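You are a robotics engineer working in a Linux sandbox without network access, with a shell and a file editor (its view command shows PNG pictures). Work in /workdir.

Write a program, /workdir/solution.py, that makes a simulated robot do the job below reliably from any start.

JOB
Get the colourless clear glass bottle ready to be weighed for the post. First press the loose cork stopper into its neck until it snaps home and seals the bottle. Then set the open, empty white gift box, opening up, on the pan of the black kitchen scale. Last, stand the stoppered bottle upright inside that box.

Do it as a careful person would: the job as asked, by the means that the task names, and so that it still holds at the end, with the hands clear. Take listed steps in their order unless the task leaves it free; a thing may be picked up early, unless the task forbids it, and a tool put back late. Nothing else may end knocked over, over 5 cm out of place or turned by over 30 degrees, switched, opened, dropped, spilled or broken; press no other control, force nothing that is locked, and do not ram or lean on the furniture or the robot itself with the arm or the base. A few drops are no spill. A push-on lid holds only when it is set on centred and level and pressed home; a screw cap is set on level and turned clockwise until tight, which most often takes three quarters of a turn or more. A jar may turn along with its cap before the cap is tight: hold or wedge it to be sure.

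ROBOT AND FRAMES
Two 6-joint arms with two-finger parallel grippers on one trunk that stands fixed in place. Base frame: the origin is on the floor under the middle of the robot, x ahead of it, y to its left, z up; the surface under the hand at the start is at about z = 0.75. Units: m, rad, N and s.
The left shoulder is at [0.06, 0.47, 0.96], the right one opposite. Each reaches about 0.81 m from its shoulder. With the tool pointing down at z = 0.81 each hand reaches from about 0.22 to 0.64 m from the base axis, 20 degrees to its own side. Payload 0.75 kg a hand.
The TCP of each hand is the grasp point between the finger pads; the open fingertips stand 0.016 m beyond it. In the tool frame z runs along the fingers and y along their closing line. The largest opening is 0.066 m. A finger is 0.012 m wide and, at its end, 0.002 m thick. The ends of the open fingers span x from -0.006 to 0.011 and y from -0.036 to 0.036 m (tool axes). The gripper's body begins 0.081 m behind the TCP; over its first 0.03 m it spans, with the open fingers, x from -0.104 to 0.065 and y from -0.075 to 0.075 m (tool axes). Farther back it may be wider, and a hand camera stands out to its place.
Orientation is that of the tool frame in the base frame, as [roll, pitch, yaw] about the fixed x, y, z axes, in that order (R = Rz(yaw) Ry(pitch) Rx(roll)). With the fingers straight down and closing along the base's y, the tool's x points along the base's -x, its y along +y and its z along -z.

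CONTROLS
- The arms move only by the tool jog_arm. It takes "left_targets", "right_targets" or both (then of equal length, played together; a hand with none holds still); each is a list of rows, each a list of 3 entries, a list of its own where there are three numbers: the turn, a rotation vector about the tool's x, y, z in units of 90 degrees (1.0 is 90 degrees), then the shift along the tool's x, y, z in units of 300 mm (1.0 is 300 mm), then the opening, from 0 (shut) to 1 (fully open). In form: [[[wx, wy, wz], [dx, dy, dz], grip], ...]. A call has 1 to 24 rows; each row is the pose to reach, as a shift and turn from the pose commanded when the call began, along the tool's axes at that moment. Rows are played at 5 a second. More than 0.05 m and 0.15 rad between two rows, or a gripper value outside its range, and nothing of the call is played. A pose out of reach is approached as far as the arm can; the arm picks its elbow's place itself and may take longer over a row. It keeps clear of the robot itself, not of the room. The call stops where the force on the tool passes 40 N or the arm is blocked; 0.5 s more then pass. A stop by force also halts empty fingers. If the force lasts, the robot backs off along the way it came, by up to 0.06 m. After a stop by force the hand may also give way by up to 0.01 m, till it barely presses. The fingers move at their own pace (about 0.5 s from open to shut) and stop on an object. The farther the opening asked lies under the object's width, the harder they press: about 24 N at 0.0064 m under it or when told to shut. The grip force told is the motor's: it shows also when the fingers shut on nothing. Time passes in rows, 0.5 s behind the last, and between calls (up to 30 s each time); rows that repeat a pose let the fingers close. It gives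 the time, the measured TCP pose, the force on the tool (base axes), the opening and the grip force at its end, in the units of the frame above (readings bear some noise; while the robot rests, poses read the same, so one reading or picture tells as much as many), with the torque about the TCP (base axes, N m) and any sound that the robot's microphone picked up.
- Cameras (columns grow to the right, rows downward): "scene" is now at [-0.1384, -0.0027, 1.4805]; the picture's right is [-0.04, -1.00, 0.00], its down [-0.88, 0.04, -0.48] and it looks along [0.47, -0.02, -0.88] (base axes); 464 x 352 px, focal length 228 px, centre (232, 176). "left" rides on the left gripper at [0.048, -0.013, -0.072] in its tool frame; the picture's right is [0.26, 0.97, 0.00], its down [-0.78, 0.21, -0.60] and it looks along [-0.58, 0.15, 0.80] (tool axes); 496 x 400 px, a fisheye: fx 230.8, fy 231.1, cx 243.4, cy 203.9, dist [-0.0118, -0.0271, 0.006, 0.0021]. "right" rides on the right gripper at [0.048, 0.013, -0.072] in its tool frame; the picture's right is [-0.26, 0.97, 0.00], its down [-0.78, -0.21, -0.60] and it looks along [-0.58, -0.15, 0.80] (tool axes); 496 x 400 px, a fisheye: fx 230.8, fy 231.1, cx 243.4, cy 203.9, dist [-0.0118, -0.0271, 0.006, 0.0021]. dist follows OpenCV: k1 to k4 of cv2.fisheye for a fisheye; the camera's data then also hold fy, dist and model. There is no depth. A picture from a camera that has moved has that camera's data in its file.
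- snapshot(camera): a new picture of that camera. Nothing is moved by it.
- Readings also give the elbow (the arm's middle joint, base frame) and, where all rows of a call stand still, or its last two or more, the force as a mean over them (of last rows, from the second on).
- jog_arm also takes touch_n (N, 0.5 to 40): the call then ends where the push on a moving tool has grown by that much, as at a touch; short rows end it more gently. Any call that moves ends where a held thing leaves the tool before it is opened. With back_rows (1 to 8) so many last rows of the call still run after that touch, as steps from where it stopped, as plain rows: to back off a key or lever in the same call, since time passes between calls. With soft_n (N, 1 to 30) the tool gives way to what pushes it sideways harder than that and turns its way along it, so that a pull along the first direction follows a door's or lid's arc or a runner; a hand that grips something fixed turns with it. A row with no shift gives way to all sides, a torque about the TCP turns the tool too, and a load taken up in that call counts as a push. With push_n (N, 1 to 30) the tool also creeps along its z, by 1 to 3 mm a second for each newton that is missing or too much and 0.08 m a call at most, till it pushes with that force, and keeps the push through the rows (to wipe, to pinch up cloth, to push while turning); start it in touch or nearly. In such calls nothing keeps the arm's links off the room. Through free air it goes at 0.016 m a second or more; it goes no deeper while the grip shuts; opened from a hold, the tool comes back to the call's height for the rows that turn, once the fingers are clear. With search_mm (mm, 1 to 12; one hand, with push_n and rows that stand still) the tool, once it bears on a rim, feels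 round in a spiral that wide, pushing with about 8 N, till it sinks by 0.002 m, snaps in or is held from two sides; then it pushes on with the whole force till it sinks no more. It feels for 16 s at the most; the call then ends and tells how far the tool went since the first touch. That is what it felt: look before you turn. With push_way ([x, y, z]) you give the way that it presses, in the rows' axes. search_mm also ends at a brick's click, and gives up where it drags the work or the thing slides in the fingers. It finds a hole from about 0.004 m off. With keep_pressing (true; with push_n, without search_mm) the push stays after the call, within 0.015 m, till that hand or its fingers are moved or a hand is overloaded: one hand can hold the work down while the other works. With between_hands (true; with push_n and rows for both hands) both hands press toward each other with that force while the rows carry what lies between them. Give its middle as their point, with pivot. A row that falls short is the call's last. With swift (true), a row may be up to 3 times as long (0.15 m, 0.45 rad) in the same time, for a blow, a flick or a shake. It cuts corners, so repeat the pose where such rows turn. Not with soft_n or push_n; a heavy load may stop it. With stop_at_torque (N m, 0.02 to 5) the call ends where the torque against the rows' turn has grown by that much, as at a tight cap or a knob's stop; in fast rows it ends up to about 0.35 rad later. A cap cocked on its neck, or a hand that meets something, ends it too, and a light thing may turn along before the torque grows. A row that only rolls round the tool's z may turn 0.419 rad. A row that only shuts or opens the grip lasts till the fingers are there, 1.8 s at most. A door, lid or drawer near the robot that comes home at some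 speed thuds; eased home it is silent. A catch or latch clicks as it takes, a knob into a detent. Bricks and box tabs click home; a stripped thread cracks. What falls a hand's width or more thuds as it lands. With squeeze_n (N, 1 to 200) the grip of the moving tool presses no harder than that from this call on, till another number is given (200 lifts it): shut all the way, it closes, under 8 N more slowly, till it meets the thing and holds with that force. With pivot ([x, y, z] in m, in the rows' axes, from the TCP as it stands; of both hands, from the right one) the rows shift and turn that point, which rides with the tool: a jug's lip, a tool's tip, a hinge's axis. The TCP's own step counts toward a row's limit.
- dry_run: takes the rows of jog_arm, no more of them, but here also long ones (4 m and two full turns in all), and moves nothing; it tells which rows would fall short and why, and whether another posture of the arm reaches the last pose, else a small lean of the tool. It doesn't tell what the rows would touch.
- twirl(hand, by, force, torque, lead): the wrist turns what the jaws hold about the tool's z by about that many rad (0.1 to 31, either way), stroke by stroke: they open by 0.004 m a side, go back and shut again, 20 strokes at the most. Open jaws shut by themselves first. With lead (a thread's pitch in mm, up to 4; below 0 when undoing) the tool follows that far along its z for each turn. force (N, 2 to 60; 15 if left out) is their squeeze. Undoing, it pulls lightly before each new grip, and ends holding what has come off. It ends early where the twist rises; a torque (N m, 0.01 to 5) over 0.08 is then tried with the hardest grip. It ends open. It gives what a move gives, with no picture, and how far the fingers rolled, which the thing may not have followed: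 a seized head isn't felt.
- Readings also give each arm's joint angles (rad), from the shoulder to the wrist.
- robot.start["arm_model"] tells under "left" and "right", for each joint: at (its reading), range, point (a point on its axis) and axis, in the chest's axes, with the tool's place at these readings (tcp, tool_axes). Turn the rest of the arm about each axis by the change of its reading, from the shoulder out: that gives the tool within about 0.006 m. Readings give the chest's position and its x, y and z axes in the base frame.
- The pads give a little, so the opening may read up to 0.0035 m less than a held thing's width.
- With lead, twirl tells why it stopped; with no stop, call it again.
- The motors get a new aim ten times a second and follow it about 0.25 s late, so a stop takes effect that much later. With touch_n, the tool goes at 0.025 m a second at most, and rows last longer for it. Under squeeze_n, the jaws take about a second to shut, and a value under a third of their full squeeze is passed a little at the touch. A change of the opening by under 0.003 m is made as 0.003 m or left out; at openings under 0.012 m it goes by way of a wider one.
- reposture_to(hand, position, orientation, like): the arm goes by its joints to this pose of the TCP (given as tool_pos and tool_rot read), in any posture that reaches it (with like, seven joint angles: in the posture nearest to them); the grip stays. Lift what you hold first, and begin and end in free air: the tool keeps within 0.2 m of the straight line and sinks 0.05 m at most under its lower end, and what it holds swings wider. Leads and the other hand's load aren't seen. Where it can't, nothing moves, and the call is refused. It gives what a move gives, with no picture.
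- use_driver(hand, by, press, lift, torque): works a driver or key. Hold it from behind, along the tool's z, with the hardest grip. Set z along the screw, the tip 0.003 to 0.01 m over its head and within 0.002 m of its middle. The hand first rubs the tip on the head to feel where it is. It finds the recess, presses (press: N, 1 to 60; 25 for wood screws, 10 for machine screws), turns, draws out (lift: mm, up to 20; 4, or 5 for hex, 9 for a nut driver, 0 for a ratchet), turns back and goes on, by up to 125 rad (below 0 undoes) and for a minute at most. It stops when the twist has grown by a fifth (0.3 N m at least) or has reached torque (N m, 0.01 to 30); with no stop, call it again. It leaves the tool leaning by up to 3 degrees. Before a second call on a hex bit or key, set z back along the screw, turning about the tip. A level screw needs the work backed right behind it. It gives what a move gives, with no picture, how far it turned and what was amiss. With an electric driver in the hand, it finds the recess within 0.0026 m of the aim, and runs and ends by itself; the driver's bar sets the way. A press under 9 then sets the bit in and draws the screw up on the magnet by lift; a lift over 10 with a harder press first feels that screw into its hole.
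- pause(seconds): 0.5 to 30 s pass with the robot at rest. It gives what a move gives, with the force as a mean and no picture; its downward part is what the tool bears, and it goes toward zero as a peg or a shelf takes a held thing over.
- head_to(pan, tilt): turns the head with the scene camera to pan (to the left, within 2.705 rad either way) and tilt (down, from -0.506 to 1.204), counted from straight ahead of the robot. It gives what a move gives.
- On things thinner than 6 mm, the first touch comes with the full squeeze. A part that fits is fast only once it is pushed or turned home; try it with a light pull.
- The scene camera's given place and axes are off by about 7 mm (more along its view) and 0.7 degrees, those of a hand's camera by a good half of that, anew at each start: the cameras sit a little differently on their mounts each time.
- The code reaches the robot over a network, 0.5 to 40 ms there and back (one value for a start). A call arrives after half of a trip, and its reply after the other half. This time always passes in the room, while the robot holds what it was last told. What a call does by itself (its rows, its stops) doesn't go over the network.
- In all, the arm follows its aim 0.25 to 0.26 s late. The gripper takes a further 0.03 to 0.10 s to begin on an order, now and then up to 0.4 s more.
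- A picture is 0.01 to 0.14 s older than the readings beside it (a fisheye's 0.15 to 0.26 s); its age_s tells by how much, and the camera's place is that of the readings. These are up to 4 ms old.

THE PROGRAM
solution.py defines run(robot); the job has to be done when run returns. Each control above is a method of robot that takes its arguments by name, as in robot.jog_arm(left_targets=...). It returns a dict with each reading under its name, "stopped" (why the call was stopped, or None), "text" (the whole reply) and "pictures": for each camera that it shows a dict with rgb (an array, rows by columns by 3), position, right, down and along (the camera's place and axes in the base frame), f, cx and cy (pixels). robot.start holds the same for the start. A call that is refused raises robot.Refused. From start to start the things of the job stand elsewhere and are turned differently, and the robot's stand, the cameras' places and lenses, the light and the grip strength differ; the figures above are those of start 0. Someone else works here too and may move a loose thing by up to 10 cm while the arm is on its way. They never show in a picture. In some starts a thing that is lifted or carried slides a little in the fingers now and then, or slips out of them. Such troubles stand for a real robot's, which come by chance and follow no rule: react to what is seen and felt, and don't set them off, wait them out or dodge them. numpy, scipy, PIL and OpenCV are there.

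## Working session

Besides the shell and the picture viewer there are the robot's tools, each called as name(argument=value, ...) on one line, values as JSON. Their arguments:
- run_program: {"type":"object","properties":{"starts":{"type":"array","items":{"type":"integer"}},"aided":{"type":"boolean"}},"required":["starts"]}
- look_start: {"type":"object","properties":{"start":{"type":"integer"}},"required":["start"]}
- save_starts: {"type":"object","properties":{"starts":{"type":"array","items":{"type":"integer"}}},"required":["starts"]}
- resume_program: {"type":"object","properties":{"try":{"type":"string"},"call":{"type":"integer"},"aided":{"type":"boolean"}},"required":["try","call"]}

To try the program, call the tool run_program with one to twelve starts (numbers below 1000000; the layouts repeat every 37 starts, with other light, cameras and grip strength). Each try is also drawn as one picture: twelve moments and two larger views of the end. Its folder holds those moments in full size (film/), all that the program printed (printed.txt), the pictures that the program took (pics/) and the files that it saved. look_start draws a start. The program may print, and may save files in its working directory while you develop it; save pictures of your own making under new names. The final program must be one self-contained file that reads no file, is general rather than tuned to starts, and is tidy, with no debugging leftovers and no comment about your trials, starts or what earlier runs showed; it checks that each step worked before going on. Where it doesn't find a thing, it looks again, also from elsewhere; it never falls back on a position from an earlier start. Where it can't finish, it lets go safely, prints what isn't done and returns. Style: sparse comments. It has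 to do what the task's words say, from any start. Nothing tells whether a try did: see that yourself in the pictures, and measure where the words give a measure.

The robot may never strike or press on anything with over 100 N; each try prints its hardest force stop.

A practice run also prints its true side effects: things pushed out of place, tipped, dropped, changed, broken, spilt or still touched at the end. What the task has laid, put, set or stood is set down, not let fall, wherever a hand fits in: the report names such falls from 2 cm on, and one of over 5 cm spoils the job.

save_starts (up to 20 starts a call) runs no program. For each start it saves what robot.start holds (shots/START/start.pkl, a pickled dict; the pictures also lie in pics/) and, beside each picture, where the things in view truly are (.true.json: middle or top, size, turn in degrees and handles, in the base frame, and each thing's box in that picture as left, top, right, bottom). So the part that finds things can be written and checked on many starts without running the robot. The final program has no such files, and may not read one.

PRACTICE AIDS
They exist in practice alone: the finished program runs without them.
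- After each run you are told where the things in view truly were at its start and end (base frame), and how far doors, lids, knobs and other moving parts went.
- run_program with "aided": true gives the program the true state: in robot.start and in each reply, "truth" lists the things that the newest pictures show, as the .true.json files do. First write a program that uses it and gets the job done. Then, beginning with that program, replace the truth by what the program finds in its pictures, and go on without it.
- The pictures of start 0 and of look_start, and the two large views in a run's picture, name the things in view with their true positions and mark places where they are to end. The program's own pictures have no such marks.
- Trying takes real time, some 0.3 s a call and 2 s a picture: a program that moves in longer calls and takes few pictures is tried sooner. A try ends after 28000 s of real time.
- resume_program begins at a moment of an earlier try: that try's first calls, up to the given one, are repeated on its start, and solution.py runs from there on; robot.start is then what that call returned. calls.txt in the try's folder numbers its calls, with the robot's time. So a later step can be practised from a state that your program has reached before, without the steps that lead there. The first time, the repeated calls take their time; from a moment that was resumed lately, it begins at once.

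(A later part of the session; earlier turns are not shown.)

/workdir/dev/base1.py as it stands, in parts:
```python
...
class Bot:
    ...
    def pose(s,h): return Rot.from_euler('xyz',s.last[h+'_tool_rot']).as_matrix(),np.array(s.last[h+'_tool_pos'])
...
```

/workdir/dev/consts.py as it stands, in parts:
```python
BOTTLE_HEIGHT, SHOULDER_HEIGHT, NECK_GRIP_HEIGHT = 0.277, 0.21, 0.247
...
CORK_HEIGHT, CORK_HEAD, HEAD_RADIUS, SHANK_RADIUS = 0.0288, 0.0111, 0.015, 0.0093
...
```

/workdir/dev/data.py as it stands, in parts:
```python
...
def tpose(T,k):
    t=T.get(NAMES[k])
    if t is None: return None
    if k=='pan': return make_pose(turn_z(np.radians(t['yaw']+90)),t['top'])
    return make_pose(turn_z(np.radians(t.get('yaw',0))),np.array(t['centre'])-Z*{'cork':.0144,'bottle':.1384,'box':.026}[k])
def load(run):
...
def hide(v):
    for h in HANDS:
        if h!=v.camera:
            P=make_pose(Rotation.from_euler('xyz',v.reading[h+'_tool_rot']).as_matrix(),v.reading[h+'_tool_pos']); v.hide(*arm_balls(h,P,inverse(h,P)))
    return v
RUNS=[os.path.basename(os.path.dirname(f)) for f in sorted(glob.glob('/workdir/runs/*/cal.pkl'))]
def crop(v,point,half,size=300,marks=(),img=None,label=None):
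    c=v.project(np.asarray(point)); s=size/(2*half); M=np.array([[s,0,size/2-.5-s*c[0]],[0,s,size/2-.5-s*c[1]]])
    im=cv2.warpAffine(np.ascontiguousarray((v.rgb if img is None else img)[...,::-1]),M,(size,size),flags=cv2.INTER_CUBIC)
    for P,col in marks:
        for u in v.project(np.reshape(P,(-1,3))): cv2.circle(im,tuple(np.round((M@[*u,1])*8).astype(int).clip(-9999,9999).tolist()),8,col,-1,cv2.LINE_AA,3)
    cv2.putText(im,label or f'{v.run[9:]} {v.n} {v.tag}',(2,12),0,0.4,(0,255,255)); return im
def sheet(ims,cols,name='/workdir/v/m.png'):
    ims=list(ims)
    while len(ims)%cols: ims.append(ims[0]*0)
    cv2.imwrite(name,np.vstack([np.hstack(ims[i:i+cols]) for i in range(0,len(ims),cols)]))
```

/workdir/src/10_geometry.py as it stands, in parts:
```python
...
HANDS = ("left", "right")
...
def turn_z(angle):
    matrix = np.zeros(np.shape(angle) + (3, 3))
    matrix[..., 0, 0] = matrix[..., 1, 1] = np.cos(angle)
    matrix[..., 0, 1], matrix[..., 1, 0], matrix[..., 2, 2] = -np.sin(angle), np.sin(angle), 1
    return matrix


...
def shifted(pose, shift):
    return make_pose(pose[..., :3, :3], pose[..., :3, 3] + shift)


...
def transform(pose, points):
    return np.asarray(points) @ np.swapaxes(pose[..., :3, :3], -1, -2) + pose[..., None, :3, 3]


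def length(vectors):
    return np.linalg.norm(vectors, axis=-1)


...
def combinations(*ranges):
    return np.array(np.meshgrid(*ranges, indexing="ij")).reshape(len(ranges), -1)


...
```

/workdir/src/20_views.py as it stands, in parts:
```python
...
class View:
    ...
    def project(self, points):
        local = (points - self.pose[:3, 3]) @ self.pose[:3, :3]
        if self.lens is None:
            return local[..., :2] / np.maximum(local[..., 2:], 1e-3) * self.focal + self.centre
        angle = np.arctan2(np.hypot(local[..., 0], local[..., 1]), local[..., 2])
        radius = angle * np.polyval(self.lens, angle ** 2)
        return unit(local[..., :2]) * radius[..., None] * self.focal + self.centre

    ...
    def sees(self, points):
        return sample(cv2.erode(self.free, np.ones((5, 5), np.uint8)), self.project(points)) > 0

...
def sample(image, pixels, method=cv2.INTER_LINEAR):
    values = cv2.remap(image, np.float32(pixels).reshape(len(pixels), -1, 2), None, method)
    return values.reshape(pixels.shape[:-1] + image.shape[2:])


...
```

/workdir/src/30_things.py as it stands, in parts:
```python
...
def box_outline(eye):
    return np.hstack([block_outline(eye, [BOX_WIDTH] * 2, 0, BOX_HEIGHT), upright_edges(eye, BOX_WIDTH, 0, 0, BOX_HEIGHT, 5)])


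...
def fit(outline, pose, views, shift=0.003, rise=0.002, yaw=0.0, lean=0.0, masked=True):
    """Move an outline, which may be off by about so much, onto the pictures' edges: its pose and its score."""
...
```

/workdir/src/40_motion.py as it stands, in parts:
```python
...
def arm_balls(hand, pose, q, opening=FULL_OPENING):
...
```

```bash
cd /workdir && cat dev/tcheck.py; ls runs/008_start8 runs/008_start8/film
```

```text
exec(open('dev/data.py').read())
import collections
R=collections.defaultdict(list); rng=np.random.default_rng(0)
for r in RUNS[5:]:
    V=load(r)
    def ev(name,k,out,v,**kw):
        P0=tpose(v.T,k)
        if k=='pan': P0=shifted(P0,-.018*P0[:3,0]-.018*Z)
        P0=shifted(P0,off); P,s=fit(out,P0,[v],**kw)
        f=[fit(out,shifted(P0,turn_z(rng.random()*6.3)[:,0]*rng.uniform(.03,.1)),[v],**kw)[1] for _ in range(3)]
        R[name].append((s,np.nanmax(f+[0]),length((P-P0)[:2,3])*1e3))
    for v in V[:15]: hide(v)
    t=time.time(); F={'pan':find_scale(V[:15]),'box':find_box(V[:15]),'bottle':find_bottle(V[:15]),'cork':find_cork(V[:15])}; F['pan']=shifted(F['pan'],.018*F['pan'][:3,0]+.018*Z)
    print(r,*[(P-tpose(V[14].T,k))[:3,3]*1e3 for k,P in F.items()],round(time.time()-t)); off=(F['bottle']-tpose(V[14].T,'bottle'))[:3,3]
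    prev=None
    for v in V[15:]:
        own=v.camera in HANDS and v.tag!=prev; prev=v.tag
        if v.tag in('cork8','cork4','cork0'): ev(v.tag,'cork',cork_outline,v)
        if v.tag in('box8','box4','box0','boxset') and own: ev(v.tag,'box',box_outline,v,yaw=.04,masked=v.tag!='box0')
        if v.tag in('bot7','bot4','bot0','after','up','above','back') and own: ev(v.tag,'bottle',corked_outline,v)
        if v.tag in('neck',): ev('nocork','bottle',corked_outline,v)
        if v.tag=='down' and v.camera=='left': ev('collar','bottle',collar_outline,v,shift=.002,rise=.001)
        if v.tag=='carry' and v.camera=='scene': hide(v); ev('scale/scene','pan',scale_outline,v,yaw=.02); ev('heldbox/scene','box',box_outline,v,yaw=.04,lean=.05); ev('bottle/scene','bottle',bottle_outline,v)
        if v.tag in('over','box') and v.reading.get(v.camera+'_gripper_width',1)>.06: hide(v); n='scene' if v.camera=='scene' else 'other'; ev('box/'+n,'box',box_outline,v,yaw=.03); ev('heldbottle/'+n,'bottle',bottle_outline,v,lean=.02,rise=.004)
for k,x in R.items(): x=np.array(x); print(f'{k:16} n{len(x)} true',np.sort(x[:,0].round(2))[:5].tolist(),'false max',x[:,1].max().round(2),'err max',x[:,2].max().round(1))
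runs/008_start8:
cal.pkl
calls.txt
dev.txt
film
film.png
log.pkl
pics
printed.txt
solution.py

runs/008_start8/film:
00_0s.png
01_29s.png
02_56s.png
03_75s.png
04_102s.png
05_127s.png
06_158s.png
07_178s.png
08_216s.png
09_237s.png
10_284s.png
11_304s.png
```

View /workdir/start0/pics/000_scene.png

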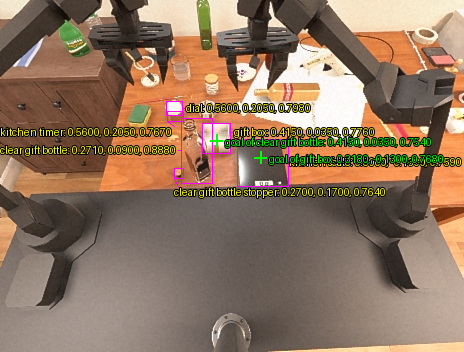

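```bash
cd /workdir && cat > dev/t1.py <<'E'
exec(open('dev/data.py').read())
import collections
R=collections.defaultdict(list); rng=np.random.default_rng(0); ims=[]
for r in RUNS[5:]:
    V=load(r)
    for v in V[15:]:
        if v.camera not in HANDS: continue
        w=v.reading[v.camera+'_gripper_width']
        if v.tag in('box0','boxheld','carry','low') and w<0.027:
            v.free=v.free*0+1; c,rad=arm_balls(v.camera,v.hand,v.joints,w); v.hide(c[1:],rad[1:])
            P0=tpose(v.T,'box'); P,s=fit(box_outline,P0,[v],yaw=.04,lean=.04,rise=.003)
            f=[fit(box_outline,shifted(P0,turn_z(rng.random()*6.3)[:,0]*rng.uniform(.03,.1)),[v],yaw=.04,lean=.04,rise=.003)[1] for _ in range(2)]
            R[v.tag].append((s,np.nanmax(f+[0]),length((P-P0)[:3,3])*1e3))
            if v.tag in('boxheld','low'):
                pts=transform(P,box_outline((np.linalg.inv(P)@v.pose)[:3,3])[0]); img=(v.rgb*(0.5+0.5*v.free[...,None])).astype(np.uint8)
                ims.append(crop(v,v.pose[:3,3]+v.pose[:3,2],250,300,[(pts[v.sees(pts)],(0,0,255))],img,f'{r[9:]} {v.tag} {s:.2f}'))
        if v.tag in('neck','above','after','up') and length(v.hand[:2,3]-tpose(v.T,'bottle')[:2,3])<.03:
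            b=tpose(v.T,'bottle'); P,s=fit(corked_outline,b,[v])
            pts=transform(P,combinations(np.linspace(-.008,.008,7),np.linspace(-.008,.008,7),[BOTTLE_HEIGHT+CORK_HEAD]).T)
            c=sample(v.rgb,v.project(pts)).astype(float)+1; t=np.median(v.rgb[v.free>0],0)+1
            print(r,v.tag,round(s,2),np.median(c,0),(np.median(c[:,1:]/c[:,:1],0)*100),t[1:]/t[0]*100,round(c[:,0].std()/c[:,0].mean(),2)) if v.tag in('above',) or (v.tag=='neck' and v.n%3==0) else 0
for k,x in R.items(): x=np.array(x); print(f'{k:16} n{len(x)} true',np.sort(x[:,0].round(2))[:5].tolist(),'false max',x[:,1].max().round(2),'err max',x[:,2].max().round(1))
sheet(ims,4)
E
python3 dev/t1.py; cat runs/008*/dev.txt | grep -E "cork[840]|box[840]|bot[740]|low|hover|down" | sed -E 's/.*\] (\w+) .*ld \[([-0-9]+), ([-0-9]+), ([-0-9]+)\].*/\4 \1/' | sort -n | head -5
```

```text
008_start1 neck 0.73 [163. 123.  98.] [77.4 61. ] [66.9 45.1] 0.24
008_start1 above 1.14 [245. 204. 146.] [83.3 59.3] [66.1 44.1] 0.03
008_start33 neck 0.53 [97. 78. 67.] [78.4 67.5] [69.9 50.6] 0.33
008_start33 above 1.14 [256. 213. 154.] [83.2 60.2] [65.2 42.9] 0.01
008_start35 neck 0.61 [119.  80.  57.] [67.4 48.1] [73.1 56.5] 0.43
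008_start35 above 1.13 [220. 164. 100.] [75.  45.4] [62.4 37.6] 0.06
008_start8 neck 0.4 [101.  79.  62.] [65.6 45.4] [67.3 45.6] 0.45
008_start8 above 1.24 [241. 209. 148.] [86.4 61.4] [65.4 41.9] 0.01
box0             n6 true [0.77, 0.91, 1.03, 1.08, 1.1] false max 0.7 err max 6.7
boxheld          n6 true [0.6, 0.69, 1.05, 1.09, 1.18] false max 0.86 err max 5.9
carry            n18 true [0.79, 0.79, 0.87, 0.89, 0.9] false max 0.99 err max 4.8
low              n6 true [0.77, 0.78, 1.06, 1.1, 1.24] false max 0.72 err max 5.0
-24 box0
-21 low
-11 down
-10 bot4
-10 down
```

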